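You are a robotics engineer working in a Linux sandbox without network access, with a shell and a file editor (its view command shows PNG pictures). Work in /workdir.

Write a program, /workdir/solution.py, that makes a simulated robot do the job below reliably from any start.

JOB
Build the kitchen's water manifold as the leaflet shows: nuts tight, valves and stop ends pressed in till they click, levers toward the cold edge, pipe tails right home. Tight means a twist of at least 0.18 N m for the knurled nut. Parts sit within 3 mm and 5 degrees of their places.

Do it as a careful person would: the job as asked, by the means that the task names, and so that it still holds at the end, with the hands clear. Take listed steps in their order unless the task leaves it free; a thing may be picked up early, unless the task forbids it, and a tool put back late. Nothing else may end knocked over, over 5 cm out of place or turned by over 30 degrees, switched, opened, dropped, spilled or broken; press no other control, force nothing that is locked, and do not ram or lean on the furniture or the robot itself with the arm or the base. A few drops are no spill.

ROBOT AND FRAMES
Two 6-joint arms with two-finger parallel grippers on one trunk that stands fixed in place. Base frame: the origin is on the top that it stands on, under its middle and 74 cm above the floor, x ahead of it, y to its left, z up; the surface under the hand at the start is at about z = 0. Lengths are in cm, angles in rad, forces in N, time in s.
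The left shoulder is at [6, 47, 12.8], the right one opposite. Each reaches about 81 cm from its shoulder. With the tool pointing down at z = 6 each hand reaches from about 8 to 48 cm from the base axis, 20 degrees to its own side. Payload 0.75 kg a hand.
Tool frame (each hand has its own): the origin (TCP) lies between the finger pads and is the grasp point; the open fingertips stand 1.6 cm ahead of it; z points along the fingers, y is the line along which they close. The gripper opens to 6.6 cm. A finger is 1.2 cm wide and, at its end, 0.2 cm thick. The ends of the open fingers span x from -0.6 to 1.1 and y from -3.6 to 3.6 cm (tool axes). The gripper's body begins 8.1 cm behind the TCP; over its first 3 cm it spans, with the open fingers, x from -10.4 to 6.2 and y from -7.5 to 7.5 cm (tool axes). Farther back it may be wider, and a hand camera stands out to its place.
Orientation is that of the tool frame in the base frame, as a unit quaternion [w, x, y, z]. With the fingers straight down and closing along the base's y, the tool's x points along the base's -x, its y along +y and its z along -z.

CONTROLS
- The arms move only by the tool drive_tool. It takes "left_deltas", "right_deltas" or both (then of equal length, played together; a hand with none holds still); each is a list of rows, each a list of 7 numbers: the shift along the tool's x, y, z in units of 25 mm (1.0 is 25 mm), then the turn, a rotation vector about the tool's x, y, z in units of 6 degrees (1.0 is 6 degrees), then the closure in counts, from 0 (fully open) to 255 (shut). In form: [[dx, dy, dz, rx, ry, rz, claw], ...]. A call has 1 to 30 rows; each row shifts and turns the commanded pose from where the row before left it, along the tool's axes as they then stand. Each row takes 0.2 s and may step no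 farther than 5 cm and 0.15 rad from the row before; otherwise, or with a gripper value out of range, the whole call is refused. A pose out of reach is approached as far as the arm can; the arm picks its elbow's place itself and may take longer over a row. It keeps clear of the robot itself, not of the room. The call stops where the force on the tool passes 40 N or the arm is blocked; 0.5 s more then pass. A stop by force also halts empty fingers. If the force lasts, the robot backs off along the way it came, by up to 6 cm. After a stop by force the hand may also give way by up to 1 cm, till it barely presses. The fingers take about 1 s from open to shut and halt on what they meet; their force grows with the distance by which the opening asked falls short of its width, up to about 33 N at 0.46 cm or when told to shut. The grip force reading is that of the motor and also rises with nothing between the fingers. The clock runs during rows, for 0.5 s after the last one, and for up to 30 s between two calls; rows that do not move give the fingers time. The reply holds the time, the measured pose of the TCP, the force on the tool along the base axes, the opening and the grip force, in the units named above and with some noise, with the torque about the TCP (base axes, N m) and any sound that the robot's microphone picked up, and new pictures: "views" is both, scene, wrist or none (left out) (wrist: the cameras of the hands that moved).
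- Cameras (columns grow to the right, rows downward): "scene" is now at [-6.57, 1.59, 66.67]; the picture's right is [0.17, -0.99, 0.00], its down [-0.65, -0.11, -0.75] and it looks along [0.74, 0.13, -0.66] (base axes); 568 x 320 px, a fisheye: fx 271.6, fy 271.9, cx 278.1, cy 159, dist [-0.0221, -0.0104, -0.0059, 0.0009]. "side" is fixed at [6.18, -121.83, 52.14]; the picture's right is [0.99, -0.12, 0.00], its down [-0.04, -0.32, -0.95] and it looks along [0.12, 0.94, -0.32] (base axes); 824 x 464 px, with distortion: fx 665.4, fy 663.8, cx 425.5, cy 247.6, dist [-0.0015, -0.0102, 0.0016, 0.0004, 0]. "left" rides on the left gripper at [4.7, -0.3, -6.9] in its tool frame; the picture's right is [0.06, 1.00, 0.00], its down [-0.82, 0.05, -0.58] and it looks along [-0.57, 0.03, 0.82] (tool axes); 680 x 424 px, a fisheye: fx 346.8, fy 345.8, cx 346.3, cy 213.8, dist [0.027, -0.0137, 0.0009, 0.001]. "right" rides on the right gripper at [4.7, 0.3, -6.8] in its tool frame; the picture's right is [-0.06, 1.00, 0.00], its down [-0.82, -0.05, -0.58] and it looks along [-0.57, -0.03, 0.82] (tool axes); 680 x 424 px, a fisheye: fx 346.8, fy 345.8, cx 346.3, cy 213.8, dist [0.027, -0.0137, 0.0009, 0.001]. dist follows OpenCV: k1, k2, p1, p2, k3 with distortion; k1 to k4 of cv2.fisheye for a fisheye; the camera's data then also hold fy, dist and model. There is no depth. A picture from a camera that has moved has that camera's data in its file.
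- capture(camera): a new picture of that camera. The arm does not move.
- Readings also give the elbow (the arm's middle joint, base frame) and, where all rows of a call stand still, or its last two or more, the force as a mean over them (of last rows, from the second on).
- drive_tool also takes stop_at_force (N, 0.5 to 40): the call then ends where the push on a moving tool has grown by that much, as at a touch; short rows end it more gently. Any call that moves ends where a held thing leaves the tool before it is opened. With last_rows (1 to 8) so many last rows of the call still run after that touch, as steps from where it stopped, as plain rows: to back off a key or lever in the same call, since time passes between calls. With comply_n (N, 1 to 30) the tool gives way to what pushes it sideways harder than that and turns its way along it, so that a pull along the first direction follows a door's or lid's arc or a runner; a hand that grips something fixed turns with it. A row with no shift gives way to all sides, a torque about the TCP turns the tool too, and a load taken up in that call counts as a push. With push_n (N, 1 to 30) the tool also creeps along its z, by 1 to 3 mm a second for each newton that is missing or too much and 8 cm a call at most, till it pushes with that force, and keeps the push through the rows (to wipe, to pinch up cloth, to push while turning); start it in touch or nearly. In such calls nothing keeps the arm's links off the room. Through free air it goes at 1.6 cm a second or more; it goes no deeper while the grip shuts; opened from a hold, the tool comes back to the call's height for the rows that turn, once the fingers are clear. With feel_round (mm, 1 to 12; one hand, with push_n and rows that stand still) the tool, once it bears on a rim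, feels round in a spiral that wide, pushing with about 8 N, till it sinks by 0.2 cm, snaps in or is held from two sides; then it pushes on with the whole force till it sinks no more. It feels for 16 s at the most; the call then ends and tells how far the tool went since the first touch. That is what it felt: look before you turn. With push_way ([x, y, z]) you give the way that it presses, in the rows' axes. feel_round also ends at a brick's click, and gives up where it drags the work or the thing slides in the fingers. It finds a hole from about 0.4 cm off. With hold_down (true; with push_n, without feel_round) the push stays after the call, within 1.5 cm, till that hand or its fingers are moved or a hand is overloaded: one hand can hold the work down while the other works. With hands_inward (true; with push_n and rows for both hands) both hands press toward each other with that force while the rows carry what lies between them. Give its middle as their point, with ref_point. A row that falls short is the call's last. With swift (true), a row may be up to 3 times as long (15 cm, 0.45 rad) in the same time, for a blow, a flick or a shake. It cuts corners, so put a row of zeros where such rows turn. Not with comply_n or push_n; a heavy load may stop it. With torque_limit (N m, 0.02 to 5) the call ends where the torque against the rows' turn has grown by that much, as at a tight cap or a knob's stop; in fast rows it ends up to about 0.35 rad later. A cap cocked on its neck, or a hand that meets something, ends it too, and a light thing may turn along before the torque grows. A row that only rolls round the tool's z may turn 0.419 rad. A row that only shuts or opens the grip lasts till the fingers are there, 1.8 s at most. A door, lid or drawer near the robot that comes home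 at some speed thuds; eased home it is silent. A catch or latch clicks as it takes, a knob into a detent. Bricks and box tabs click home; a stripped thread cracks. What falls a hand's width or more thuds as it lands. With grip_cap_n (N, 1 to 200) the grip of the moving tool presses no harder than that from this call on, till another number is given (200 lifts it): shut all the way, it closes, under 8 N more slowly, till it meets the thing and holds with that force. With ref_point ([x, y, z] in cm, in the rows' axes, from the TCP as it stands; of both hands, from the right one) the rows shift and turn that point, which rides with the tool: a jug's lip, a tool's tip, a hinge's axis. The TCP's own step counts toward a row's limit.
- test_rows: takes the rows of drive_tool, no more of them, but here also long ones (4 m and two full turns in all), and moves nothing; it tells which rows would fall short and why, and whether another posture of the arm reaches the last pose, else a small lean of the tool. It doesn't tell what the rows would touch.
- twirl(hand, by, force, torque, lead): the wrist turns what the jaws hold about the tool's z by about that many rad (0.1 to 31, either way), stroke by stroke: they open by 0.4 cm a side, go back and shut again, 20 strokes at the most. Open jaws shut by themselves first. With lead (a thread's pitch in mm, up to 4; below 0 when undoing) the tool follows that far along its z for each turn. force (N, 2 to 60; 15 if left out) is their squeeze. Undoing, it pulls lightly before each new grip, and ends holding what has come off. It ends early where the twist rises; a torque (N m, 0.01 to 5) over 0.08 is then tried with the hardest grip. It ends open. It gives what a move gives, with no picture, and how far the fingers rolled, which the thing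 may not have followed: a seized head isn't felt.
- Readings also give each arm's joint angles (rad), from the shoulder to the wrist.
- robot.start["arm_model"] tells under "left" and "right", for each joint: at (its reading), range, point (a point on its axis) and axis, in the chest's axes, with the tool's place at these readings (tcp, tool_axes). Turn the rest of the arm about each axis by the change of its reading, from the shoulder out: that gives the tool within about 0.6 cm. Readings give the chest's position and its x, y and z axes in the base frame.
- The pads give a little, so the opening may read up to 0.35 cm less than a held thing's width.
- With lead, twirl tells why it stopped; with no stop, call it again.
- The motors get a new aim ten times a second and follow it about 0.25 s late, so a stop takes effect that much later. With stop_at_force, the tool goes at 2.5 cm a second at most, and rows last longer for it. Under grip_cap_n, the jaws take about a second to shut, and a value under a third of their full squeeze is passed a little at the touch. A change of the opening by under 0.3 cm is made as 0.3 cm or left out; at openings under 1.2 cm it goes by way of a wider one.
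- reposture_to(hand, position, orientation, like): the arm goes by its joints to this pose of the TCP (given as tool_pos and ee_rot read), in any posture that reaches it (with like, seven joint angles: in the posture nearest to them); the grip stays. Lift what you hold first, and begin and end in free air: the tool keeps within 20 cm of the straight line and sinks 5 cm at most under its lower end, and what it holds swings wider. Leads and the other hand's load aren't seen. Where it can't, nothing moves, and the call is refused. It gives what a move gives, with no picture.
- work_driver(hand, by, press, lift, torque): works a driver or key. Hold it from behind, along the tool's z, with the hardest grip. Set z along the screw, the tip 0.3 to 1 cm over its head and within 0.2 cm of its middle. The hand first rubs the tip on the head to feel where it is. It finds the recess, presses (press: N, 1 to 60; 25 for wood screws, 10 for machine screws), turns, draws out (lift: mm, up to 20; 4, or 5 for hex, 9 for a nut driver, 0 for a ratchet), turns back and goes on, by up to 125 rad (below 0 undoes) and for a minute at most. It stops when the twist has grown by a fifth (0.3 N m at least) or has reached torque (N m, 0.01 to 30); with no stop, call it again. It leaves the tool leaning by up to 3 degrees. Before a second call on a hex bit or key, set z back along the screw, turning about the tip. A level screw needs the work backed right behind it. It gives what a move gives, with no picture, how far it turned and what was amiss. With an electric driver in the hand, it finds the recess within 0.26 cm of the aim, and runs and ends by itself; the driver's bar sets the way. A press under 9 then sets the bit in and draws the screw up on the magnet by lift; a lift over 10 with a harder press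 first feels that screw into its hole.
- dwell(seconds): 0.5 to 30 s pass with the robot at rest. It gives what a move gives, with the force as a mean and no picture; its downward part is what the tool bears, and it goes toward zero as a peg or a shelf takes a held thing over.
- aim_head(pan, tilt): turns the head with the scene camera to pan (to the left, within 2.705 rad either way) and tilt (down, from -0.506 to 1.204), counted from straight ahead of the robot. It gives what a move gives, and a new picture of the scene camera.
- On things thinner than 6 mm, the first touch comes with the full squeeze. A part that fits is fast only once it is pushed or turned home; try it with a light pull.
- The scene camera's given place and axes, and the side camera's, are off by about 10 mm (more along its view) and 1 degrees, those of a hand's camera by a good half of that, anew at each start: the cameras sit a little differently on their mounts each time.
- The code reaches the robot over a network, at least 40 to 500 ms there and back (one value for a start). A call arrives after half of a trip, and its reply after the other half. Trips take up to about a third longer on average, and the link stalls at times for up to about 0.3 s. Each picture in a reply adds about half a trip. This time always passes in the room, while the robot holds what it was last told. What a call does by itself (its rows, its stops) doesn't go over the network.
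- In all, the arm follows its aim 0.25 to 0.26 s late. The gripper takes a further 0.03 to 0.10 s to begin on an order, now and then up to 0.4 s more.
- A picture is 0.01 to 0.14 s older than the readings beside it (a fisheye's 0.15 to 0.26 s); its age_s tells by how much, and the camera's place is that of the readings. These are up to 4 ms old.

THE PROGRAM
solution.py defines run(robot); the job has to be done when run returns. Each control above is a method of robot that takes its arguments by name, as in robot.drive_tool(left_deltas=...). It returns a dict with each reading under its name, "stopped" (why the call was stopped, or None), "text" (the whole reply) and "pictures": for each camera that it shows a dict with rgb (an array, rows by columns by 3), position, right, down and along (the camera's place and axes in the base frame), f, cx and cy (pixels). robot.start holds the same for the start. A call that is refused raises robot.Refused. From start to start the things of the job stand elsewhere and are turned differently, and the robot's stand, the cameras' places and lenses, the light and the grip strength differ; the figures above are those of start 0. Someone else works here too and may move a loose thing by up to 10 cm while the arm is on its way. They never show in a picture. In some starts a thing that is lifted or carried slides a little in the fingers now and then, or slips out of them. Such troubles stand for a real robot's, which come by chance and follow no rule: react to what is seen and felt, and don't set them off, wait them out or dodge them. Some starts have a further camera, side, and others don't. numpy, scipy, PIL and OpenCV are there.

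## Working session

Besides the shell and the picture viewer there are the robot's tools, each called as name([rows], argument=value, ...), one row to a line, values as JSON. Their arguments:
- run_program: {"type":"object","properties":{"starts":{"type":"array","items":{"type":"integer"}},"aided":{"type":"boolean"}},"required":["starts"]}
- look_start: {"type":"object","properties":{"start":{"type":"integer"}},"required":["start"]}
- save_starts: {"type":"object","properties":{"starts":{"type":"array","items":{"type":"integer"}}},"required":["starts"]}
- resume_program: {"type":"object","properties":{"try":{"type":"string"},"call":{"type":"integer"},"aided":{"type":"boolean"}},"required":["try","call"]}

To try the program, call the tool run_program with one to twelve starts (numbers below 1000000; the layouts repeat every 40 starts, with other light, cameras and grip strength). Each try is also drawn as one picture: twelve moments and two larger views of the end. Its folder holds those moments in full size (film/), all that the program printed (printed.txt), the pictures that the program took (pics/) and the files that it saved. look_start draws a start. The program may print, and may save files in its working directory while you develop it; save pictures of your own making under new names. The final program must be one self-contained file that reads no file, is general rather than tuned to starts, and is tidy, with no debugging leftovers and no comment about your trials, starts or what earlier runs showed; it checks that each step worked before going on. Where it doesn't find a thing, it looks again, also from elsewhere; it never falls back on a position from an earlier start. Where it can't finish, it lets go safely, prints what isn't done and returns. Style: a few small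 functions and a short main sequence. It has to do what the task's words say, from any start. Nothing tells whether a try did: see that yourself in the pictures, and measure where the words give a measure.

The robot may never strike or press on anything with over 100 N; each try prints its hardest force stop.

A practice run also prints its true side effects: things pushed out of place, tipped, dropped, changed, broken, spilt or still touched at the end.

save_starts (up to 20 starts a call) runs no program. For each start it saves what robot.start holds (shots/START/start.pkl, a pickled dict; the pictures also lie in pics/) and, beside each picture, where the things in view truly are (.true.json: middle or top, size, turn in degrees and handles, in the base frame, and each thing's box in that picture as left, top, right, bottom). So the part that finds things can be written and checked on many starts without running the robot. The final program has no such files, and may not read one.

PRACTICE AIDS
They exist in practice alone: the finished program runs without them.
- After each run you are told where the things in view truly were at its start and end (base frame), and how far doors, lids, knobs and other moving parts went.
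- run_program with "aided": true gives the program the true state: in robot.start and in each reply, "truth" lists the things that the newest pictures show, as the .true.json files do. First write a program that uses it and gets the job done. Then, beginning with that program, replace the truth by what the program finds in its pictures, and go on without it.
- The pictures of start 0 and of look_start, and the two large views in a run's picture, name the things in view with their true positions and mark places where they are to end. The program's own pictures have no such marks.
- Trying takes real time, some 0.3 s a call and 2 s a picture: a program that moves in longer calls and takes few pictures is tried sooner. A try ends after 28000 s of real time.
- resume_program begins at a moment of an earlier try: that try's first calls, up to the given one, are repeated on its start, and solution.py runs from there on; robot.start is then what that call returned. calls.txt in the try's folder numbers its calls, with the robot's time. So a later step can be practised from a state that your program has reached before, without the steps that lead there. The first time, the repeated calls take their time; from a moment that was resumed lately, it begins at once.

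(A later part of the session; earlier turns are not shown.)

run_program(starts=[224,226,227,228,230,232,233,235,236,237,238,239])

```text
start 224: the simulator could not run this start; take another

start 226: the program ran to its end; ended at 2665 s after 1510 calls; force stops 3, the hardest at 40 N; side effects: none; picture: runs/032_start226/film.png
truly, at the start (base frame, cm): manifold wall plate middle [33.8, 2.9, 2.7], turned -83.0 degrees; hot manifold middle [31.3, 34.5, 3.4], turned 90.0 degrees; cold manifold middle [25.0, 35.6, 3.4], turned -88.0 degrees; pipe tail middle [31.5, -32.9, 4.3], turned 180.0 degrees; pipe tail middle [31.5, -38.3, 4.3], turned 180.0 degrees; pipe tail middle [37.9, -16.7, 4.3], turned 180.0 degrees; pipe tail middle [37.9, -22.1, 4.3], turned 180.0 degrees; pipe tail middle [37.9, -27.5, 4.3], turned 180.0 degrees; pipe tail middle [37.9, -32.9, 4.3], turned 180.0 degrees; bridge clamp middle [37.3, 27.4, 1.5], turned -94.0 degrees; bridge clamp middle [39.9, 44.1, 1.5], turned -95.0 degrees; red stem valve middle [24.5, -16.7, 4.2], turned -90.0 degrees; red stem valve middle [24.5, -22.1, 4.2], turned -90.0 degrees; red stem valve middle [24.5, -27.5, 4.2], turned -90.0 degrees; stop end middle [25.1, -32.9, 2.7], turned 180.0 degrees; blue stem valve middle [27.2, -48.2, 1.1], turned -85.0 degrees
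truly, at the end (base frame, cm): manifold wall plate middle [33.5, 3.0, 2.7], turned -82.0 degrees; hot manifold middle [37.2, 5.1, 3.5], turned -82.0 degrees; cold manifold middle [29.4, 4.0, 3.6], turned -82.0 degrees; pipe tail middle [37.0, 5.7, 12.1], turned -101.0 degrees; pipe tail middle [29.9, 0.0, 11.8], turned -161.0 degrees; pipe tail middle [37.7, 1.0, 11.8], turned -108.0 degrees; pipe tail middle [29.3, 4.7, 11.8], turned 3.0 degrees; pipe tail middle [28.6, 9.5, 11.8], turned -173.0 degrees; pipe tail middle [36.4, 10.5, 11.8], turned -100.0 degrees; bridge clamp middle [32.0, 13.6, 3.8], turned 8.0 degrees; bridge clamp middle [35.0, -7.8, 3.8], turned 8.0 degrees; red stem valve middle [37.2, 1.0, 7.3], turned -82.0 degrees; red stem valve middle [35.9, 10.5, 7.3], turned -81.0 degrees; red stem valve middle [36.5, 5.7, 7.6], turned -84.0 degrees; stop end middle [30.6, -4.8, 5.8], turned -143.0 degrees; blue stem valve middle [29.4, -0.1, 7.3], turned -82.0 degrees
Trying again: the right arm met something
Trying again: the red valve has slid in the fingers
Trying again: the right arm met something
Trying again: the pipe has slid in the fingers
Trying again: the right arm met something
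Trying again: the pipe has slid in the fingers
Trying again: the right arm does not get to its place
Trying again: the pipe has slid in the fingers
Trying again: the pipe has slid in the fingers
Trying again: the pipe does not go in
The manifold is built.
calls 1510 cpu 371

start 227: the program ran to its end; ended at 1930 s after 1008 calls; force stops 0; side effects: none; picture: runs/032_start227/film.png
truly, at the start (base frame, cm): manifold wall plate middle [25.1, 3.3, 2.7], turned -103.0 degrees; hot manifold middle [32.5, 35.1, 3.4], turned -90.0 degrees; cold manifold middle [25.7, 35.1, 3.4], turned -90.0 degrees; pipe tail middle [31.5, -32.9, 4.3], turned 180.0 degrees; pipe tail middle [31.5, -38.3, 4.3], turned 180.0 degrees; pipe tail middle [37.9, -16.7, 4.3], turned 180.0 degrees; pipe tail middle [37.9, -22.1, 4.3], turned 180.0 degrees; pipe tail middle [37.9, -27.5, 4.3], turned 180.0 degrees; pipe tail middle [37.9, -32.9, 4.3], turned 180.0 degrees; bridge clamp middle [38.6, 47.7, 1.1], turned -100.0 degrees; bridge clamp middle [47.0, 46.0, 1.1], turned -128.0 degrees; red stem valve middle [24.5, -16.7, 4.2], turned -90.0 degrees; red stem valve middle [24.5, -22.1, 4.2], turned -90.0 degrees; red stem valve middle [24.5, -27.5, 4.2], turned -90.0 degrees; stop end middle [25.1, -32.9, 2.7], turned 180.0 degrees; blue stem valve middle [24.4, -44.5, 1.1], turned -89.0 degrees
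truly, at the end (base frame, cm): manifold wall plate middle [25.1, 3.3, 2.7], turned -103.0 degrees; hot manifold middle [29.3, 4.0, 3.6], turned -103.0 degrees; cold manifold middle [21.5, 5.8, 3.5], turned -103.0 degrees; pipe tail middle [20.6, 1.8, 11.8], turned -136.0 degrees; pipe tail middle [28.4, 0.1, 11.8], turned -132.0 degrees; pipe tail middle [29.5, 4.7, 11.8], turned 50.0 degrees; pipe tail middle [22.7, 11.0, 11.8], turned -107.0 degrees; pipe tail middle [21.6, 6.4, 11.8], turned -140.0 degrees; pipe tail middle [30.5, 9.3, 11.8], turned -86.0 degrees; bridge clamp middle [27.4, 13.8, 3.8], turned 167.0 degrees; bridge clamp middle [22.6, -7.1, 3.8], turned 167.0 degrees; red stem valve middle [29.0, 4.9, 7.3], turned -102.0 degrees; red stem valve middle [27.9, 0.2, 7.3], turned -102.0 degrees; red stem valve middle [30.0, 9.5, 7.3], turned -103.0 degrees; stop end middle [19.6, -2.9, 5.8], turned -144.0 degrees; blue stem valve middle [20.1, 1.9, 7.3], turned -103.0 degrees
The manifold is built.
calls 1008 cpu 241

start 228: the program ran to its end; ended at 3493 s after 1569 calls; force stops 4, the hardest at 67 N; side effects: none; picture: runs/032_start228/film.png
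truly, at the start (base frame, cm): manifold wall plate middle [31.5, 3.0, 2.7], turned -98.0 degrees; hot manifold middle [32.2, 34.3, 3.4], turned -90.0 degrees; cold manifold middle [25.4, 34.3, 3.4], turned -90.0 degrees; pipe tail middle [31.5, -32.9, 4.3], turned 180.0 degrees; pipe tail middle [31.5, -38.3, 4.3], turned 180.0 degrees; pipe tail middle [37.9, -16.7, 4.3], turned 180.0 degrees; pipe tail middle [37.9, -22.1, 4.3], turned 180.0 degrees; pipe tail middle [37.9, -27.5, 4.3], turned 180.0 degrees; pipe tail middle [37.9, -32.9, 4.3], turned 180.0 degrees; bridge clamp middle [38.9, 45.4, 1.1], turned 78.0 degrees; bridge clamp middle [45.9, 39.7, 1.5], turned 70.0 degrees; red stem valve middle [24.5, -16.7, 4.2], turned -90.0 degrees; red stem valve middle [24.5, -22.1, 4.2], turned -90.0 degrees; red stem valve middle [24.5, -27.5, 4.2], turned -90.0 degrees; stop end middle [25.1, -32.9, 2.7], turned 180.0 degrees; blue stem valve middle [19.7, -45.3, 1.1], turned -151.0 degrees
truly, at the end (base frame, cm): manifold wall plate middle [25.6, 3.5, 2.7], turned -94.0 degrees; hot manifold middle [29.4, 4.9, 3.6], turned -94.0 degrees; cold manifold middle [21.7, 5.4, 3.5], turned -94.0 degrees; pipe tail middle [31.5, -32.9, 4.3], turned 180.0 degrees; pipe tail middle [31.5, -38.3, 4.3], turned 180.0 degrees; pipe tail middle [37.9, -16.7, 4.3], turned 180.0 degrees; pipe tail middle [37.9, -22.1, 4.3], turned 180.0 degrees; pipe tail middle [37.9, -27.5, 4.3], turned 180.0 degrees; pipe tail middle [37.9, -32.9, 4.3], turned 180.0 degrees; bridge clamp middle [24.8, -7.3, 3.9], turned -7.0 degrees; bridge clamp middle [25.6, 14.7, 3.9], turned -7.0 degrees; red stem valve middle [39.9, 12.8, 3.0], turned -90.0 degrees; red stem valve middle [28.6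, 5.7, 7.4], turned -95.0 degrees; red stem valve middle [28.8, 10.5, 7.3], turned -92.0 degrees; stop end middle [25.1, -32.9, 2.7], turned 180.0 degrees; blue stem valve middle [19.7, -45.3, 1.1], turned -151.0 degrees
Trying again: the fingers missed the clamp
Trying again: the left arm met something
Trying again: the nut has slid in the fingers
Trying again: the plate is not where it was
Trying again: the plate is not where it was
Trying again: the right arm does not reach its place
Trying again: the red valve does not go in
Trying again: the red valve does not go in
Trying again: the red valve is not in its seat
Trying again: the red valve has slid in the fingers
Trying again: the red valve is not where it was
Trying again: the red valve has slid in the fingers
Trying again: the left arm met something
Trying again: the red valve has slid in the fingers
Trying again: the left arm met something
Trying again: the plate is not where it was
Trying again: the plate is not where it was
Trying again: the plate is not where it was
Trying again: the plate is not where it was
Trying again: the red valve is not in its seat
Not fitted: red valve, red valve, blue valve, stop end, stop end, pipe, pipe, pipe, pipe, pipe, pipe
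calls 1569 cpu 662

start 230: the program ran to its end; ended at 2310 s after 1103 calls; force stops 0; side effects: none; picture: runs/032_start230/film.png
truly, at the start (base frame, cm): manifold wall plate middle [29.8, 0.0, 2.7], turned 1.0 degrees; hot manifold middle [30.7, 44.4, 3.2], turned -92.0 degrees; cold manifold middle [25.1, 34.4, 3.4], turned -92.0 degrees; pipe tail middle [31.5, -32.9, 4.3], turned 180.0 degrees; pipe tail middle [31.5, -38.3, 4.3], turned 180.0 degrees; pipe tail middle [37.9, -16.7, 4.3], turned 180.0 degrees; pipe tail middle [37.9, -22.1, 4.3], turned 180.0 degrees; pipe tail middle [37.9, -27.5, 4.3], turned 180.0 degrees; pipe tail middle [37.9, -32.9, 4.3], turned 180.0 degrees; bridge clamp middle [39.2, 39.8, 1.5], turned -92.0 degrees; bridge clamp middle [44.6, 39.6, 1.5], turned -92.0 degrees; red stem valve middle [24.5, -16.7, 4.2], turned -90.0 degrees; red stem valve middle [24.5, -22.1, 4.2], turned -90.0 degrees; red stem valve middle [24.5, -27.5, 4.2], turned -90.0 degrees; stop end middle [25.1, -32.9, 2.7], turned 180.0 degrees; blue stem valve middle [30.8, -45.6, 1.1], turned -5.0 degrees
truly, at the end (base frame, cm): manifold wall plate middle [29.7, 0.0, 2.7], turned 2.0 degrees; hot manifold middle [28.0, 4.0, 3.6], turned 1.0 degrees; cold manifold middle [28.3, -4.0, 3.6], turned 2.0 degrees; pipe tail middle [27.5, -4.0, 11.8], turned -136.0 degrees; pipe tail middle [22.5, 3.9, 11.8], turned 97.0 degrees; pipe tail middle [32.3, -3.9, 11.8], turned -174.0 degrees; pipe tail middle [22.7, -4.2, 11.8], turned -172.0 degrees; pipe tail middle [32.2, 4.1, 11.8], turned 58.0 degrees; pipe tail middle [27.3, 4.0, 11.8], turned -148.0 degrees; bridge clamp middle [19.0, -0.2, 3.8], turned -88.0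 degrees; bridge clamp middle [40.6, 0.3, 3.8], turned 91.0 degrees; red stem valve middle [32.1, 3.6, 7.3], turned 1.0 degrees; red stem valve middle [22.5, 3.3, 7.3], turned 2.0 degrees; red stem valve middle [27.3, 3.4, 7.3], turned 2.0 degrees; stop end middle [37.1, -3.8, 5.8], turned 170.0 degrees; blue stem valve middle [22.7, -4.7, 7.3], turned 2.0 degrees
Trying again: the fingers missed the nut
The manifold is built.
calls 1103 cpu 309

start 232: the program ran to its end; ended at 2288 s after 1121 calls; force stops 0; side effects: none; picture: runs/032_start232/film.png
truly, at the start (base frame, cm): manifold wall plate middle [28.6, 2.6, 2.7], turned -99.0 degrees; hot manifold middle [32.1, 36.8, 3.4], turned -90.0 degrees; cold manifold middle [25.3, 36.9, 3.4], turned -90.0 degrees; pipe tail middle [31.5, -32.9, 4.3], turned 180.0 degrees; pipe tail middle [31.5, -38.3, 4.3], turned 180.0 degrees; pipe tail middle [37.9, -16.7, 4.3], turned 180.0 degrees; pipe tail middle [37.9, -22.1, 4.3], turned 180.0 degrees; pipe tail middle [37.9, -27.5, 4.3], turned 180.0 degrees; pipe tail middle [37.9, -32.9, 4.3], turned 180.0 degrees; bridge clamp middle [39.2, 46.3, 1.1], turned 93.0 degrees; bridge clamp middle [48.0, 42.7, 1.1], turned 46.0 degrees; red stem valve middle [24.5, -16.7, 4.2], turned -90.0 degrees; red stem valve middle [24.5, -22.1, 4.2], turned -90.0 degrees; red stem valve middle [24.5, -27.5, 4.2], turned -90.0 degrees; stop end middle [25.1, -32.9, 2.7], turned 180.0 degrees; blue stem valve middle [24.5, -38.3, 4.2], turned -90.0 degrees
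truly, at the end (base frame, cm): manifold wall plate middle [28.5, 2.7, 2.7], turned -99.0 degrees; hot manifold middle [32.7, 3.6, 3.5], turned -99.0 degrees; cold manifold middle [24.8, 4.9, 3.6], turned -99.0 degrees; pipe tail middle [25.7, 10.3, 11.8], turned -111.0 degrees; pipe tail middle [25.0, 5.6, 11.8], turned 83.0 degrees; pipe tail middle [32.0, -0.4, 11.8], turned 48.0 degrees; pipe tail middle [32.8, 4.4, 11.8], turned -142.0 degrees; pipe tail middle [24.2, 0.9, 11.8], turned -134.0 degrees; pipe tail middle [33.4, 9.0, 11.8], turned -40.0 degrees; bridge clamp middle [26.8, -8.0, 3.8], turned -9.0 degrees; bridge clamp middle [30.2, 13.3, 3.8], turned -10.0 degrees; red stem valve middle [32.2, 4.5, 7.3], turned -99.0 degrees; red stem valve middle [31.5, -0.3, 7.3], turned -100.0 degrees; red stem valve middle [32.9, 9.1, 7.3], turned -98.0 degrees; stop end middle [31.3, -5.1, 5.8], turned -144.0 degrees; blue stem valve middle [24.4, 5.7, 7.3], turned -99.0 degrees
Trying again: the fingers missed the blue valve
The manifold is built.
calls 1121 cpu 326

start 233: the program ran to its end; ended at 2797 s after 1179 calls; force stops 0; side effects: none; picture: runs/032_start233/film.png
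truly, at the start (base frame, cm): manifold wall plate middle [26.3, 10.6, 2.7], turned -10.0 degrees; hot manifold middle [30.3, 46.5, 3.4], turned -88.0 degrees; cold manifold middle [22.8, 40.7, 3.4], turned -93.0 degrees; pipe tail middle [31.5, -27.9, 4.3], turned 180.0 degrees; pipe tail middle [31.5, -33.3, 4.3], turned 180.0 degrees; pipe tail middle [37.9, -11.7, 4.3], turned 180.0 degrees; pipe tail middle [37.9, -17.1, 4.3], turned 180.0 degrees; pipe tail middle [37.9, -22.5, 4.3], turned 180.0 degrees; pipe tail middle [37.9, -27.9, 4.3], turned 180.0 degrees; bridge clamp middle [37.6, 30.0, 1.1], turned -91.0 degrees; bridge clamp middle [43.7, 44.3, 1.5], turned 64.0 degrees; red stem valve middle [24.5, -11.7, 4.2], turned -90.0 degrees; red stem valve middle [24.5, -17.1, 4.2], turned -90.0 degrees; red stem valve middle [24.5, -22.5, 4.2], turned -90.0 degrees; stop end middle [25.1, -27.9, 2.7], turned 180.0 degrees; blue stem valve middle [28.2, -39.0, 1.1], turned 130.0 degrees
truly, at the end (base frame, cm): manifold wall plate middle [26.2, 10.6, 2.7], turned -10.0 degrees; hot manifold middle [25.4, 14.8, 3.6], turned -10.0 degrees; cold manifold middle [24.0, 6.9, 3.5], turned -10.0 degrees; pipe tail middle [31.5, -27.9, 4.3], turned 180.0 degrees; pipe tail middle [31.5, -33.3, 4.3], turned 180.0 degrees; pipe tail middle [37.9, -11.7, 4.3], turned 180.0 degrees; pipe tail middle [37.9, -17.1, 4.3], turned 180.0 degrees; pipe tail middle [37.9, -22.5, 4.3], turned 180.0 degrees; pipe tail middle [37.9, -27.9, 4.3], turned 180.0 degrees; bridge clamp middle [15.7, 12.4, 3.8], turned -99.0 degrees; bridge clamp middle [36.9, 8.7, 3.8], turned -100.0 degrees; red stem valve middle [29.2, 13.6, 7.3], turned -11.0 degrees; red stem valve middle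 [24.5, 14.4, 7.4], turned -9.0 degrees; red stem valve middle [19.8, 15.2, 7.3], turned -9.0 degrees; stop end middle [25.1, -27.9, 2.7], turned 180.0 degrees; blue stem valve middle [23.1, 6.5, 7.3], turned -10.0 degrees
Trying again: the fingers missed the nut
Trying again: the red valve is not home
Trying again: the blue valve slipped out of the fingers
Trying again: no blue valve is to be had
Trying again: no blue valve is to be had
Trying again: no blue valve is to be had
Trying again: no blue valve is to be had
Trying again: no blue valve is to be had
Trying again: no blue valve is to be had
Trying again: no blue valve is to be had
Trying again: no blue valve is to be had
Trying again: no blue valve is to be had
Not fitted: blue valve, stop end, stop end, pipe, pipe, pipe, pipe, pipe, pipe
calls 1179 cpu 695

start 235: the program ran to its end; ended at 2227 s after 1216 calls; force stops 0; side effects: none; picture: runs/032_start235/film.png
truly, at the start (base frame, cm): manifold wall plate middle [23.2, 12.6, 2.7], turned 12.0 degrees; hot manifold middle [27.5, 40.2, 3.4], turned -90.0 degrees; cold manifold middle [20.7, 40.2, 3.4], turned -90.0 degrees; pipe tail middle [26.5, -27.9, 4.3], turned -180.0 degrees; pipe tail middle [26.5, -33.3, 4.3], turned -180.0 degrees; pipe tail middle [32.9, -11.7, 4.3], turned -180.0 degrees; pipe tail middle [32.9, -17.1, 4.3], turned -180.0 degrees; pipe tail middle [32.9, -22.5, 4.3], turned -180.0 degrees; pipe tail middle [32.9, -27.9, 4.3], turned -180.0 degrees; bridge clamp middle [34.5, 46.1, 1.5], turned -90.0 degrees; bridge clamp middle [39.9, 46.1, 1.5], turned -90.0 degrees; red stem valve middle [19.5, -11.7, 4.2], turned -90.0 degrees; red stem valve middle [19.5, -17.1, 4.2], turned -90.0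 degrees; red stem valve middle [19.5, -22.5, 4.2], turned -90.0 degrees; stop end middle [20.1, -27.9, 2.7], turned -180.0 degrees; blue stem valve middle [21.3, -41.6, 1.1], turned 17.0 degrees
truly, at the end (base frame, cm): manifold wall plate middle [23.1, 12.7, 2.7], turned 12.0 degrees; hot manifold middle [20.7, 16.3, 3.5], turned 12.0 degrees; cold manifold middle [22.4, 8.4, 3.6], turned 12.0 degrees; pipe tail middle [21.7, 8.3, 11.8], turned 21.0 degrees; pipe tail middle [20.0, 16.0, 11.8], turned 104.0 degrees; pipe tail middle [24.6, 17.1, 11.8], turned -171.0 degrees; pipe tail middle [26.3, 9.1, 11.8], turned -164.0 degrees; pipe tail middle [15.2, 14.9, 11.8], turned -106.0 degrees; pipe tail middle [16.9, 7.2, 11.8], turned -140.0 degrees; bridge clamp middle [33.7, 15.0, 3.8], turned 102.0 degrees; bridge clamp middle [12.6, 10.5, 3.8], turned 102.0 degrees; red stem valve middle [24.8, 16.6, 7.3], turned 10.0 degrees; red stem valve middle [20.1, 15.5, 7.3], turned 11.0 degrees; red stem valve middle [15.4, 14.5, 7.3], turned 10.0 degrees; stop end middle [29.4, 18.1, 5.8], turned 76.0 degrees; blue stem valve middle [17.1, 6.7, 7.3], turned 13.0 degrees
Trying again: the clamp has slid in the fingers
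Trying again: the clamp has slid in the fingers
The manifold is built.
calls 1216 cpu 291

start 236: the program ran to its end; ended at 2150 s after 1051 calls; force stops 0; side effects: none; picture: runs/032_start236/film.png
truly, at the start (base frame, cm): manifold wall plate middle [29.5, 2.5, 2.7], turned 24.0 degrees; hot manifold middle [32.7, 40.5, 3.3], turned -98.0 degrees; cold manifold middle [25.7, 35.1, 3.4], turned -90.0 degrees; pipe tail middle [31.5, -32.9, 4.3], turned 180.0 degrees; pipe tail middle [31.5, -38.3, 4.3], turned 180.0 degrees; pipe tail middle [37.9, -16.7, 4.3], turned 180.0 degrees; pipe tail middle [37.9, -22.1, 4.3], turned 180.0 degrees; pipe tail middle [37.9, -27.5, 4.3], turned 180.0 degrees; pipe tail middle [37.9, -32.9, 4.3], turned 180.0 degrees; bridge clamp middle [39.5, 41.1, 1.5], turned -90.0 degrees; bridge clamp middle [45.1, 45.2, 1.1], turned 66.0 degrees; red stem valve middle [24.5, -16.7, 4.2], turned -90.0 degrees; red stem valve middle [24.5, -22.1, 4.2], turned -90.0 degrees; red stem valve middle [24.5, -27.5, 4.2], turned -90.0 degrees; stop end middle [25.1, -32.9, 2.7], turned 180.0 degrees; blue stem valve middle [24.3, -46.0, 1.1], turned 73.0 degrees
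truly, at the end (base frame, cm): manifold wall plate middle [29.5, 2.6, 2.7], turned 24.0 degrees; hot manifold middle [26.4, 5.6, 3.6], turned 25.0 degrees; cold manifold middle [29.7, -1.7, 3.5], turned 24.0 degrees; pipe tail middle [33.4, -0.1, 11.8], turned 52.0 degrees; pipe tail middle [29.0, -2.1, 11.8], turned -131.0 degrees; pipe tail middle [24.6, -4.1, 11.8], turned -146.0 degrees; pipe tail middle [30.0, 7.1, 11.8], turned -143.0 degrees; pipe tail middle [25.7, 5.2, 11.8], turned -145.0 degrees; pipe tail middle [21.4, 3.3, 11.8], turned -128.0 degrees; bridge clamp middle [19.7, -1.8, 3.8], turned -65.0 degrees; bridge clamp middle [39.4, 7.1, 3.8], turned -65.0 degrees; red stem valve middle [26.0, 4.7, 7.3], turned 25.0 degrees; red stem valve middle [21.6, 2.7, 7.3], turned 24.0 degrees; red stem valve middle [30.3, 6.7, 7.3], turned 23.0 degrees; stop end middle [37.8, 1.9, 5.8], turned -7.0 degrees; blue stem valve middle [24.8, -4.6, 7.3], turned 22.0 degrees
Trying again: the right arm does not get to its place
The manifold is built.
calls 1051 cpu 266

start 237: the program ran to its end; ended at 2810 s after 1182 calls; force stops 2, the hardest at 40 N; side effects: none; picture: runs/032_start237/film.png
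truly, at the start (base frame, cm): manifold wall plate middle [29.5, 9.5, 2.7], turned -83.0 degrees; hot manifold middle [27.5, 40.1, 3.4], turned -90.0 degrees; cold manifold middle [20.7, 40.1, 3.4], turned -90.0 degrees; pipe tail middle [26.5, -27.9, 4.3], turned 180.0 degrees; pipe tail middle [26.5, -33.3, 4.3], turned 180.0 degrees; pipe tail middle [32.9, -11.7, 4.3], turned 180.0 degrees; pipe tail middle [32.9, -17.1, 4.3], turned 180.0 degrees; pipe tail middle [32.9, -22.5, 4.3], turned 180.0 degrees; pipe tail middle [32.9, -27.9, 4.3], turned 180.0 degrees; bridge clamp middle [33.8, 50.8, 1.1], turned 105.0 degrees; bridge clamp middle [42.1, 49.9, 0.7], turned -69.0 degrees; red stem valve middle [19.5, -11.7, 4.2], turned -90.0 degrees; red stem valve middle [19.5, -17.1, 4.2], turned -90.0 degrees; red stem valve middle [19.5, -22.5, 4.2], turned -90.0 degrees; stop end middle [20.1, -27.9, 2.7], turned 180.0 degrees; blue stem valve middle [18.6, -41.7, 1.1], turned -8.0 degrees
truly, at the end (base frame, cm): manifold wall plate middle [29.4, 9.5, 2.7], turned -84.0 degrees; hot manifold middle [33.2, 11.6, 3.5], turned -84.0 degrees; cold manifold middle [25.3, 10.7, 3.5], turned -84.0 degrees; pipe tail middle [24.6, 16.3, 11.8], turned -134.0 degrees; pipe tail middle [33.6, 7.3, 11.8], turned 65.0 degrees; pipe tail middle [32.5, 17.2, 11.8], turned -161.0 degrees; pipe tail middle [25.8, 6.7, 11.8], turned 42.0 degrees; pipe tail middle [25.1, 11.2, 11.8], turned -90.0 degrees; pipe tail middle [33.0, 12.1, 11.8], turned -102.0 degrees; bridge clamp middle [30.6, -1.3, 3.8], turned -174.0 degrees; bridge clamp middle [28.2, 20.3, 3.8], turned 6.0 degrees; red stem valve middle [32.0, 17.1, 7.3], turned -86.0 degrees; red stem valve middle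 [32.5, 12.2, 7.3], turned -86.0 degrees; red stem valve middle [33.1, 7.4, 7.3], turned -83.0 degrees; stop end middle [26.3, 1.9, 5.8], turned -160.0 degrees; blue stem valve middle [25.2, 6.6, 7.3], turned -85.0 degrees
Trying again: the fingers missed the clamp
Trying again: the right arm met something
The manifold is built.
calls 1182 cpu 335

start 238: the program ran to its end; ended at 2026 s after 1065 calls; force stops 0; side effects: none; picture: runs/032_start238/film.png
truly, at the start (base frame, cm): manifold wall plate middle [26.7, 6.3, 2.7], turned -7.0 degrees; hot manifold middle [32.1, 37.0, 3.4], turned -89.0 degrees; cold manifold middle [27.3, 38.6, 3.3], turned 94.0 degrees; pipe tail middle [30.7, -32.7, 4.3], turned 176.0 degrees; pipe tail middle [30.3, -38.1, 4.3], turned 176.0 degrees; pipe tail middle [38.1, -17.0, 4.3], turned 176.0 degrees; pipe tail middle [37.7, -22.4, 4.3], turned 176.0 degrees; pipe tail middle [37.4, -27.8, 4.3], turned 176.0 degrees; pipe tail middle [37.0, -33.2, 4.3], turned 176.0 degrees; bridge clamp middle [38.1, 38.0, 1.5], turned 100.0 degrees; bridge clamp middle [47.9, 37.2, 1.1], turned 82.0 degrees; red stem valve middle [24.8, -16.1, 4.2], turned -94.0 degrees; red stem valve middle [24.4, -21.5, 4.2], turned -94.0 degrees; red stem valve middle [24.1, -26.9, 4.2], turned -94.0 degrees; stop end middle [24.3, -32.3, 2.7], turned 176.0 degrees; blue stem valve middle [25.9, -47.1, 1.1], turned 5.0 degrees
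truly, at the end (base frame, cm): manifold wall plate middle [26.7, 6.3, 2.7], turned -7.0 degrees; hot manifold middle [25.6, 10.5, 3.5], turned -7.0 degrees; cold manifold middle [24.6, 2.5, 3.6], turned -7.0 degrees; pipe tail middle [24.8, 10.4, 11.8], turned -168.0 degrees; pipe tail middle [28.6, 2.0, 11.8], turned 65.0 degrees; pipe tail middle [23.8, 2.6, 11.8], turned -150.0 degrees; pipe tail middle [19.1, 3.1, 11.8], turned -144.0 degrees; pipe tail middle [20.0, 11.2, 11.8], turned -130.0 degrees; pipe tail middle [29.5, 9.8, 11.8], turned -168.0 degrees; bridge clamp middle [37.4, 5.0, 3.8], turned 83.0 degrees; bridge clamp middle [16.0, 7.6, 3.8], turned 83.0 degrees; red stem valve middle [29.5, 9.4, 7.3], turned -6.0 degrees; red stem valve middle [20.0, 10.6, 7.3], turned -7.0 degrees; red stem valve middle [24.7, 10.0, 7.3], turned -7.0 degrees; stop end middle [33.4, 1.5, 5.8], turned -40.0 degrees; blue stem valve middle [19.0, 2.6, 7.3], turned -7.0 degrees
Trying again: the hot manifold slipped out of the fingers
Trying again: the stop end has slid in the fingers
The manifold is built.
calls 1065 cpu 309

start 239: the program ran to its end; ended at 2007 s after 1036 calls; force stops 0; side effects: none; picture: runs/032_start239/film.png
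truly, at the start (base frame, cm): manifold wall plate middle [28.1, 4.0, 2.7], turned 11.0 degrees; hot manifold middle [33.0, 39.6, 3.3], turned 88.0 degrees; cold manifold middle [23.2, 40.9, 3.4], turned 71.0 degrees; pipe tail middle [31.5, -32.9, 4.3], turned 180.0 degrees; pipe tail middle [31.5, -38.3, 4.3], turned 180.0 degrees; pipe tail middle [37.9, -16.7, 4.3], turned 180.0 degrees; pipe tail middle [37.9, -22.1, 4.3], turned 180.0 degrees; pipe tail middle [37.9, -27.5, 4.3], turned 180.0 degrees; pipe tail middle [37.9, -32.9, 4.3], turned 180.0 degrees; bridge clamp middle [39.5, 41.1, 1.5], turned -90.0 degrees; bridge clamp middle [47.0, 41.3, 1.1], turned -120.0 degrees; red stem valve middle [24.5, -16.7, 4.2], turned -90.0 degrees; red stem valve middle [24.5, -22.1, 4.2], turned -90.0 degrees; red stem valve middle [24.5, -27.5, 4.2], turned -90.0 degrees; stop end middle [25.1, -32.9, 2.7], turned 180.0 degrees; blue stem valve middle [22.1, -46.8, 1.1], turned -82.0 degrees
truly, at the end (base frame, cm): manifold wall plate middle [28.0, 4.1, 2.7], turned 10.0 degrees; hot manifold middle [25.8, 7.8, 3.5], turned 10.0 degrees; cold manifold middle [27.1, -0.1, 3.5], turned 10.0 degrees; pipe tail middle [26.4, -0.2, 11.8], turned -155.0 degrees; pipe tail middle [20.3, 6.8, 11.8], turned -135.0 degrees; pipe tail middle [31.1, 0.7, 11.8], turned 49.0 degrees; pipe tail middle [21.7, -1.0, 11.8], turned -130.0 degrees; pipe tail middle [25.0, 7.5, 11.8], turned -148.0 degrees; pipe tail middle [29.7, 8.4, 11.8], turned -168.0 degrees; bridge clamp middle [38.7, 6.1, 3.8], turned -80.0 degrees; bridge clamp middle [17.5, 2.2, 3.8], turned 100.0 degrees; red stem valve middle [20.4, 6.3, 7.3], turned 10.0 degrees; red stem valve middle [25.1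, 7.0, 7.3], turned 11.0 degrees; red stem valve middle [29.8, 7.9, 7.3], turned 8.0 degrees; stop end middle [35.8, 1.5, 5.8], turned 85.0 degrees; blue stem valve middle [21.8, -1.6, 7.3], turned 11.0 degrees
Trying again: the fingers missed the nut
Trying again: the blue valve has slid in the fingers
The manifold is built.
calls 1036 cpu 296
```

```bash
cd /workdir; grep -E "RESULT|MISHAP|^[0-9]+ plan|SURVEY|STOP" runs/032_start228/notes.txt | cut -c1-150
```

```text
66 SURVEY missing {}
66 plan hot manifold 0.37 left lean 0.0 [35.42  2.1   1.4 ] False
104 RESULT hot manifold 0 4.0 0.9 235 [-0.22  0.01 -0.01 -0.02 -0.02 -0.04]
104 plan cold manifold 0.05 left lean 0.15 [27.56  3.22  1.46] False
142 RESULT cold manifold 0 -4.0 0.86 217 [-0.36 -0.14  0.14 -0.02 -0.02 -0.01]
142 plan clamp 0.07 left lean 0.17 [33.04 13.37  3.08] False
175 RESULT clamp -10.8 0 0.9 56 [ 0.    0.03 -0.2  -0.09 -0.02 -0.08]
175 plan clamp 1.25 left lean 16.18 [29.91 -8.09  3.  ] False
183   STOP stopped in row 1 (left hand): the force on the tool passed its limit a [39.15 45.38  2.69]
184 MISHAP the fingers missed the clamp
228 SURVEY missing {}
228 plan clamp 1.25 left lean 16.18 [29.91 -8.09  3.  ] False
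269 RESULT clamp 10.8 0 0.87 57 [-0.02  0.31 -0.24 -0.03 -0.01  0.05]
269 plan nut 0.01 left lean 0.18 [32.99 13.24  4.58] False
347   STOP stopped in row 6 (left hand): the torque grew by the amount asked; the [33.11 13.52  6.82]
355   STOP stopped in row 2 (left hand): the torque grew by the amount asked; the [33.03 13.39  6.87]
366 RESULT nut -10.8 0 0.69 50 [-0.1   0.28  0.18 -0.01  0.03  0.2 ]
366 plan nut 1.11 left lean 5.92 [29.91 -8.02  4.47] False
401   STOP stopped in row 2 (left hand): the force on the tool passed its limit a [31.25 -7.98 10.68]
401 MISHAP the left arm met something
406 plan nut 1.01 left lean 6.76 [29.96 -8.06  4.46] False
408 MISHAP the nut has slid in the fingers
412 plan nut 9.0 left lean True True False
418 plan nut 0.52 right lean 0.19 [29.96 -8.06  4.46] False
431 MISHAP the plate is not where it was
435 plan nut 0.02 right lean 1.08 [29.96 -8.06  4.46] False
437 MISHAP the plate is not where it was
486 SURVEY missing {}
486 plan nut 0.76 right lean 0.19 [24.84 -7.53  4.5 ] False
562   STOP stopped in row 30 (right hand): the torque grew by the amount asked; t [24.75 -7.55  6.62]
569   STOP stopped in row 3 (right hand): the torque grew by the amount asked; th [24.86 -7.46  6.65]
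590 RESULT nut 10.8 0 0.75 48 [-0.   -0.06  0.05 -0.01  0.02  0.32]
590 plan red valve 2.41 right lean 23.92 [30.08 10.12  4.1 ] False
626 RESULT red valve -7.2 4.0 0.5 122 [-1.47 -1.21  3.65 -0.01 -0.49 -0.66]
629 RESULT red valve -7.2 4.0 0.55 132 [-2.11 -1.64  1.6   0.02 -0.55 -0.66]
629 plan blue valve 1.23 right lean 15.94 [21.94 10.65  4.33] False
665 RESULT blue valve -7.2 -4.0 0.69 113 [ 1.11  1.16  0.88 -0.05  0.03  0.23]
668 RESULT blue valve -7.2 -4.0 0.73 123 [ 1.44  1.32  2.06 -0.06 -0.04  0.25]
668 plan red valve 0.48 right lean 8.5 [29.72  5.29  4.08] False
804 MISHAP the right arm does not reach its place
808 plan red valve 2.53 right lean 1.05 [ 24.85 -27.75   1.2 ] False
829 plan red valve 0.5 right lean 8.12 [29.89  5.42  3.99] False
948 MISHAP the red valve does not go in
952 plan red valve 0.86 right lean 6.17 [29.85  5.47  3.98] False
1063 MISHAP the red valve does not go in
1067 plan red valve 3.11 right lean 2.4 [ 24.89 -27.83   1.32] False
1085 plan red valve 1.1 right lean 7.93 [29.89  5.48  4.01] False
1183 MISHAP the red valve is not in its seat
1227 SURVEY missing {'red valve': 1}
1227 plan red valve 1.42 right lean 8.05 [29.79  5.37  4.19] False
1243 MISHAP the red valve has slid in the fingers
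1247 plan red valve 9.0 right lean True True False
1254 plan red valve 6.06 right lean 42.01 [29.75  5.29  4.2 ] False
1258 MISHAP the red valve is not where it was
1303 SURVEY missing {'red valve': 1}
1303 plan blue valve 1.32 right lean 7.99 [21.77  5.85  4.2 ] False
1338 RESULT blue valve -2.4 -4.0 0.89 118 [ 0.65  0.15  0.75 -0.02  0.07  0.06]
1342 RESULT blue valve -2.4 -4.0 0.74 135 [ 0.48  0.77  0.6  -0.06 -0.03  0.16]
1342 plan red valve 3.1 right lean 42.62 [32.  0. 22.] True
1369 plan red valve 0.21 left lean 8.07 [29.72  5.36  4.17] False
1373 MISHAP the red valve has slid in the fingers
1377 plan red valve 0.39 left lean 13.08 [29.77  5.34  4.22] False
1388   STOP stopped (left hand): the force on the tool passed its limit at 40 N (t [30.14  4.89 14.28]
1388 MISHAP the left arm met something
1393 plan red valve 0.55 left lean 12.53 [29.76  5.29  4.24] False
1395 MISHAP the red valve has slid in the fingers
1399 plan red valve 0.44 left lean 7.3 [29.76  5.29  4.24] False
1407   STOP stopped (left hand): the force on the tool passed its limit at 40 N (t [30.63  4.78 14.09]
1407 MISHAP the left arm met something
1457 SURVEY missing {'red valve': 1}
1457 plan red valve 1.63 left lean 7.98 [29.75  5.32  4.22] False
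1476 MISHAP the plate is not where it was
1480 plan red valve 1.81 left lean 7.98 [29.75  5.32  4.22] False
1482 MISHAP the plate is not where it was
1486 plan red valve 0.56 left lean 8.06 [29.75  5.32  4.22] False
1488 MISHAP the plate is not where it was
1492 plan red valve 1.58 left lean 8.07 [29.75  5.32  4.22] False
1494 MISHAP the plate is not where it was
1542 SURVEY missing {}
1542 plan red valve 1.31 left lean 0.12 [29.75  5.32  4.22] False
1561 MISHAP the red valve is not in its seat
```

```bash
cd /workdir; grep -E "RESULT|MISHAP|^[0-9]+ plan|SURVEY|STOP" runs/032_start233/notes.txt | cut -c1-150 | tail -42
```

```text
526 RESULT red valve -2.4 4.0 0.72 125 [ 0.87 -0.26  0.54 -0.07 -0.21  0.1 ]
531 RESULT red valve -2.4 4.0 0.76 135 [ 1.08 -1.55  0.78  0.06 -0.18  0.08]
531 plan red valve 2.4 right lean 23.79 [19.91 15.94  4.38] False
569 RESULT red valve -7.2 4.0 0.79 129 [ 1.57 -0.19  0.11  0.01 -0.    0.35]
584 RESULT red valve -7.2 4.0 0.84 115 [ 0.71 -0.09  0.31  0.02 -0.15  0.34]
602 RESULT red valve -7.2 4.0 0.76 117 [ 0.55  1.06 -0.16 -0.03 -0.2   0.46]
602 MISHAP the red valve is not home
645 SURVEY missing {}
645 plan red valve 0.05 left lean 0.12 [19.94 15.99  4.38] False
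664 RESULT red valve -7.2 4.0 0.79 106 [-0.18 -0.04 -0.08 -0.05  0.01  0.2 ]
667 RESULT red valve -7.2 4.0 0.74 136 [-1.07 -0.13  0.91 -0.01 -0.04 -0.  ]
667 plan blue valve 0.63 right lean 7.96 [28.15  6.54  4.29] False
679   STOP stopped in row 5 (right hand): the held thing left the tool; the comma [ 31.65 -16.9    9.01]
679 MISHAP the blue valve slipped out of the fingers
724 SURVEY missing {'blue valve': 1}
724 plan blue valve 0.64 right lean 7.86 [28.15  6.54  4.29] False
759 RESULT blue valve 2.4 -4.0 0.65 110 [ 0.68 -1.76 -7.04  0.01 -0.28  0.16]
762 RESULT blue valve 2.4 -4.0 0.79 131 [ 1.76 -2.08 -6.02  0.04 -0.2   0.15]
762 plan blue valve 0.06 left lean 0.31 [28.14  6.49  4.29] False
784 RESULT blue valve 2.4 -4.0 0.85 103 [ 0.08  0.34  0.6  -0.01  0.01 -0.08]
787 RESULT blue valve 2.4 -4.0 0.77 135 [-0.27  0.11 -0.2   0.01 -0.11  0.05]
787 plan blue valve 2.65 right lean 41.31 [22.  0. 22.] True
819 plan blue valve 0.19 left lean 0.04 [23.37  7.32  4.31] False
843 RESULT blue valve -2.4 -4.0 0.79 101 [-0.52  0.45  1.83 -0.06 -0.07  0.13]
846 RESULT blue valve -2.4 -4.0 0.8 132 [-0.68  0.33 -0.07 -0.02 -0.11  0.1 ]
846 MISHAP no blue valve is to be had
889 SURVEY missing {'blue valve': 1}
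889 MISHAP no blue valve is to be had
930 SURVEY missing {'blue valve': 1}
930 MISHAP no blue valve is to be had
970 SURVEY missing {'blue valve': 1}
970 MISHAP no blue valve is to be had
1011 SURVEY missing {'blue valve': 1}
1011 MISHAP no blue valve is to be had
1052 SURVEY missing {'blue valve': 1}
1052 MISHAP no blue valve is to be had
1094 SURVEY missing {'blue valve': 1, 'pipe': 1}
1094 MISHAP no blue valve is to be had
1135 SURVEY missing {'blue valve': 1}
1135 MISHAP no blue valve is to be had
1175 SURVEY missing {'blue valve': 1}
1175 MISHAP no blue valve is to be had
```

View /workdir/runs/032_start233/film.png

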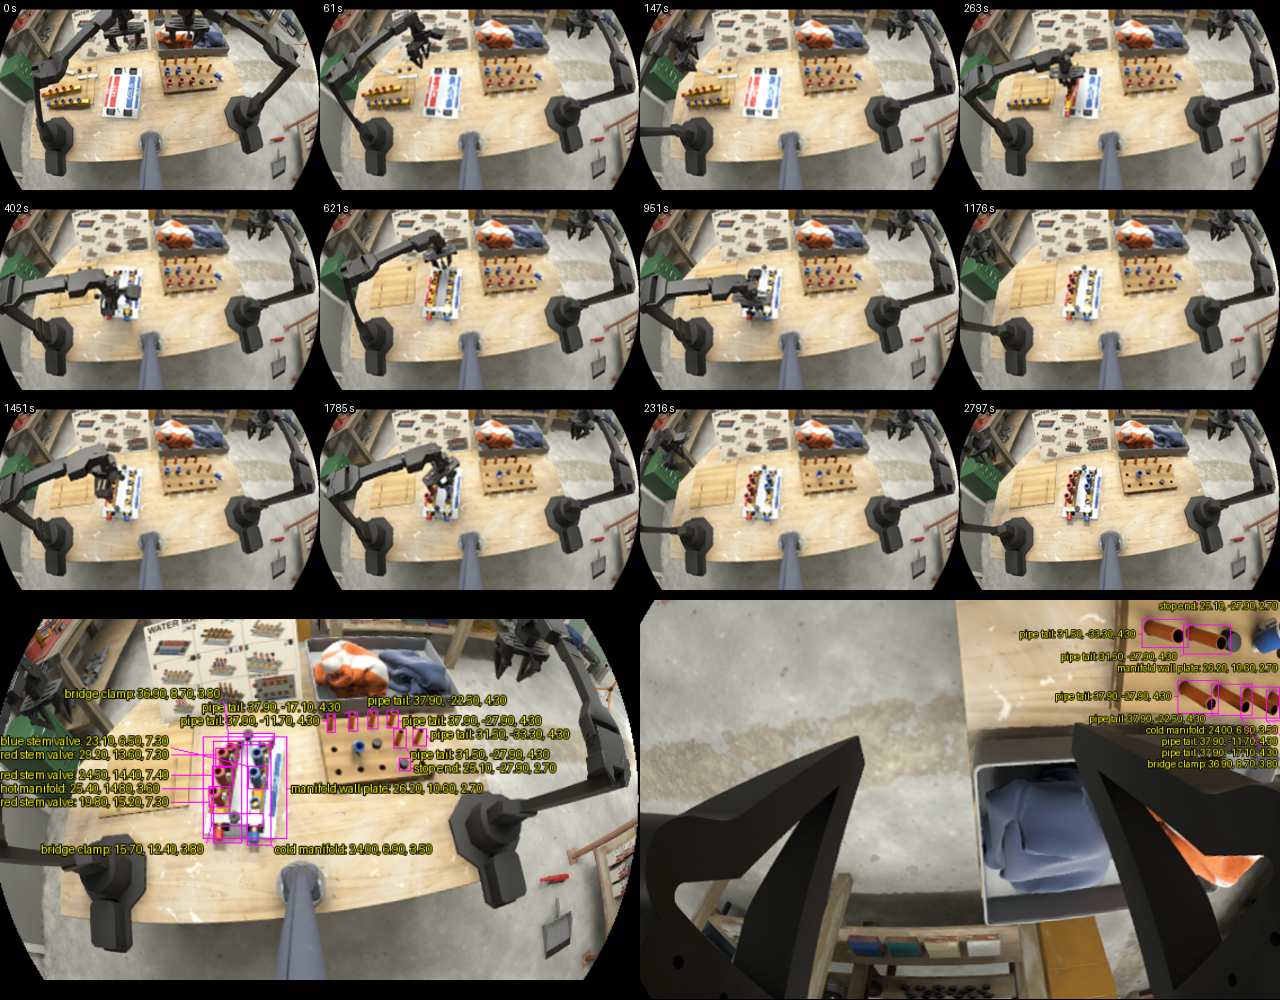

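```bash
cd /workdir; cat dev/n.sh dev/t6.py dev/t48.py; W=130 dev/n.sh 032_start233 667 680; W=130 dev/n.sh 032_start233 724 724
```

```text
#!/bin/bash
# n.sh RUN FIRST LAST [exclude-regex]
awk -v a=$2 -v b=$3 '$1>=a && $1<=b' /workdir/runs/$1/notes.txt | grep -v -E "cand|settle|travel| cal |${4:-zzzz}" | sed -E 's/ +/ /g; s/\[ /[/g' | cut -c1-${W:-150}
from lib import *
# t6.py RUN:call[,call] ... : wrist pictures (centre crop)
ims=[]
for arg in sys.argv[1:]:
    run,cs=arg.split(':'); log=loadrun(run)
    for c in map(int,cs.split(',')):
        for s,p in log[c][2]['pictures'].items():
            im=cv2.imread(p['file'])[40:400,130:560].copy(); cv2.putText(im,f'{run[-3:]} {c} {s}',(5,20),0,.6,(0,255,0),2); ims.append(im)
save(ims,3)
from lib import *
# t48.py RUN side a b : corrected pose relative to first, per call
run,side=sys.argv[1:3]; log=pickle.load(open(f'/workdir/runs/{run}/log.pkl','rb')); cal=pickle.load(open(f'/workdir/runs/{run}/cal.pkl','rb'))
a=Arm(Fake(log[0][2]),side); a.offsets,a.mount=cal[side]
for c in range(int(sys.argv[3]),int(sys.argv[4])+1):
    n,kw,r=log[c]; a.take(r); rows=kw.get(side+'_deltas')
    print(c,n[:3],len(rows) if rows else '-',a.pose[:3,3],'ax',a.pose[:2,2]/DEG,'q',(a.joints/DEG).round(1),'F',a.force.round(0),'%.2f'%a.twist,a.opening,(r['stopped'] or '')[:18])
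667 locate plate 0.63 750 [-0.1 0.17 0.08 0.01 -0.03 -0.02] [0.01 -0.03]
667 lever 0.6 0.12
667 RESULT red valve -7.2 4.0 0.74 136 [-1.07 -0.13 0.91 -0.01 -0.04 -0. ]
667 checkpoint 9 t=1447 cpu=237
667 plan blue valve 0.63 right lean 7.96 [28.15 6.54 4.29] False
674 spot blue valve 0.86 76 [-0.36 0.53 1.86 0.01 0.03 0.21]
674 lever 0.59 -0.0
678 gripped 2.48 [-0.05 -0.36 0.06 -0.03 0.1 0.02] [-0.16 -0.15 0.04 -0.04 0.13 0.1 ]
679 STOP stopped in row 5 (right hand): the held thing left the tool; the comma [31.65 -16.9 9.01]
679 MISHAP the blue valve slipped out of the fingers
679 checkpoint 9 t=1479 cpu=240
724 SURVEY missing {'blue valve': 1}
724 checkpoint 9 t=1571 cpu=289
724 plan blue valve 0.64 right lean 7.86 [28.15 6.54 4.29] False
```

```bash
cd /workdir; cat dev/t21.py dev/t42.py dev/t43.py; awk '$1==724' runs/032_start233/notes.txt | grep -E "blue" | sed -E 's/ +/ /g' | head; awk '$1==889' runs/032_start233/notes.txt | grep -E "blue" | sed -E 's/ +/ /g' | head; ls runs/032_start233/*.pkl | tr '\n' ' '
```

```text
from t10 import *
# t21.py RUN ck x y z n first last : crops round a point from the best views
run,ck=sys.argv[1],int(sys.argv[2]); p=np.array(list(map(float,sys.argv[3:6]))); n=int(sys.argv[6]); a,b=int(sys.argv[7]),int(sys.argv[8])
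V,cal,log=runviews(run,a-1,b)
ims=[]
for v in best_views(V,p,n):
    c=v.pixels(p); s=v.picture['f']/norm(p-v.pose[:3,3]); w=int(float(sys.argv[9])*s) if len(sys.argv)>9 else int(16*s)
    im=cv2.getRectSubPix(v.rgb[:,:,::-1].astype(np.uint8),(w,w),(float(c[0]),float(c[1]))); im=cv2.resize(im,(400,400),interpolation=cv2.INTER_CUBIC)
    cv2.putText(im,str(v.call),(5,20),0,.6,(0,255,0),2); ims.append(im)
save(ims,min(n,3))
from t10 import *
import lib,re,os
# t42.py [-v] RUN[:call] ... : re-run surveys offline
verbose='-v' in sys.argv
def survey_at(run,c):
    cks=sorted(int(f.split('ck')[-1][:-4]) for f in glob.glob(f'/workdir/runs/{run}/ck*.pkl'))
    W=runviews(run,0,c,12 if run<'031' else 15)[0]; prev=[k for k in cks if k<c]
    B=bench(run,prev[-1] if prev else c,W); B.fixtures.append(Thing('b',TRAY_AND_LEAFLET,B.rack.pose)); B.failures=int(bool(prev))
    B.plate.pose=bench(run,c,W).plate.pose
    if not prev: B.loose=[]
    return B,W
def truth(run):
    s=int(run.split('start')[1])%40; T={}
    for f in glob.glob(f'/workdir/shots/{s}/pics/*.true.json'):
        d=json.load(open(f))
        for t in (d['things'] if isinstance(d,dict) else d): T[(t['name'],tuple(t['centre']))]=t
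    return list(T.values())
if __name__=='__main__':
  lib.note=lambda *a:(print(*a) if verbose else None)
  for arg in [a for a in sys.argv[1:] if a[0]!='-']:
    run,_,only=arg.partition(':')
    calls=[(int(l.split()[0]),l.split('missing')[1].strip()) for l in open(f'/workdir/runs/{run}/notes.txt') if 'SURVEY' in l]
    for k,(c,was) in enumerate(calls):
        if only and only!='f' and c!=int(only) or only=='f' and k or k>2 and not only: continue
        B,W=survey_at(run,c); t0=time.process_time(); B.recognise(W)
        odd=[(t.name,middle(t).round(1).tolist(),round(t.support,2),round(t.pose[2,2],1)) for t in B.loose if t.support<.7 or not upright(t) and t.name!='blue valve']
        if not k:
            for t in truth(run):
                if t['name']=='bridge clamp':
                    m=min([x for x in B.loose if x.name=='clamp'],key=lambda x:norm(middle(x)-t['centre']),default=None)
                    if m is None or norm(middle(m)-t['centre'])>1.3 or upright(m)!=(t['tilt']<90): odd.append(('CLAMP WRONG',t['centre'],t['tilt']))
        print(run,c,'%.0fs'%(time.process_time()-t0),'was',was,'now',{n:B.missing(n) for n in KINDS if B.missing(n)},odd,flush=True)
from t42 import *
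run,c=sys.argv[1],int(sys.argv[2]); name=sys.argv[3]; B,W=survey_at(run,c); B.loose=[]
kind=KINDS[name]; relief=Relief(B.obstacles())
for rest,marks,yaws in kind.rests:
    shape=Thing(kind.name,kind.solids,rest); found=search(shape,marks,W,AREA,yaws,80); print('rest',len(found))
    n=0
    for s,p in found:
        g=shape.at(p)
        if B.may_rest(g,relief):
            f=fit(g, best_views(W, middle(g)), B.things(), (0.06, 0.06, 0.3, 1, 1, 0.4), frame=shift(*middle(g)))
            print('  %.2f'%s,middle(g).round(1),'%.2f'%f.support,f.seen,middle(f).round(1)); n+=1
            if n>=int(sys.argv[4]): break
724 cand blue valve 0.89 192 [ 31.44 -11.48 4.04] 1.0
724 cand blue valve 0.87 193 [ 31.43 -11.47 4.05] 1.0
724 cand blue valve 0.77 200 [ 28.98 -38.85 1.08] 0.01
724 cand blue valve 0.77 200 [ 28.98 -38.85 1.07] 0.01
724 cand blue valve 0.5 229 [ 29.58 -38.32 1.15] -0.05
724 SURVEY missing {'blue valve': 1}
724 plan blue valve 0.64 right lean 7.86 [28.15 6.54 4.29] False
889 SURVEY missing {'blue valve': 1}
889 MISHAP no blue valve is to be had
runs/032_start233/cal.pkl runs/032_start233/ck1011.pkl runs/032_start233/ck1052.pkl runs/032_start233/ck1094.pkl runs/032_start233/ck1135.pkl runs/032_start233/ck1175.pkl runs/032_start233/ck126.pkl runs/032_start233/ck161.pkl runs/032_start233/ck190.pkl runs/032_start233/ck301.pkl runs/032_start233/ck309.pkl runs/032_start233/ck352.pkl runs/032_start233/ck449.pkl runs/032_start233/ck482.pkl runs/032_start233/ck531.pkl runs/032_start233/ck602.pkl runs/032_start233/ck64.pkl runs/032_start233/ck645.pkl runs/032_start233/ck667.pkl runs/032_start233/ck679.pkl runs/032_start233/ck724.pkl runs/032_start233/ck787.pkl runs/032_start233/ck846.pkl runs/032_start233/ck889.pkl runs/032_start233/ck92.pkl runs/032_start233/ck930.pkl runs/032_start233/ck970.pkl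 runs/032_start233/log.pkl 
```

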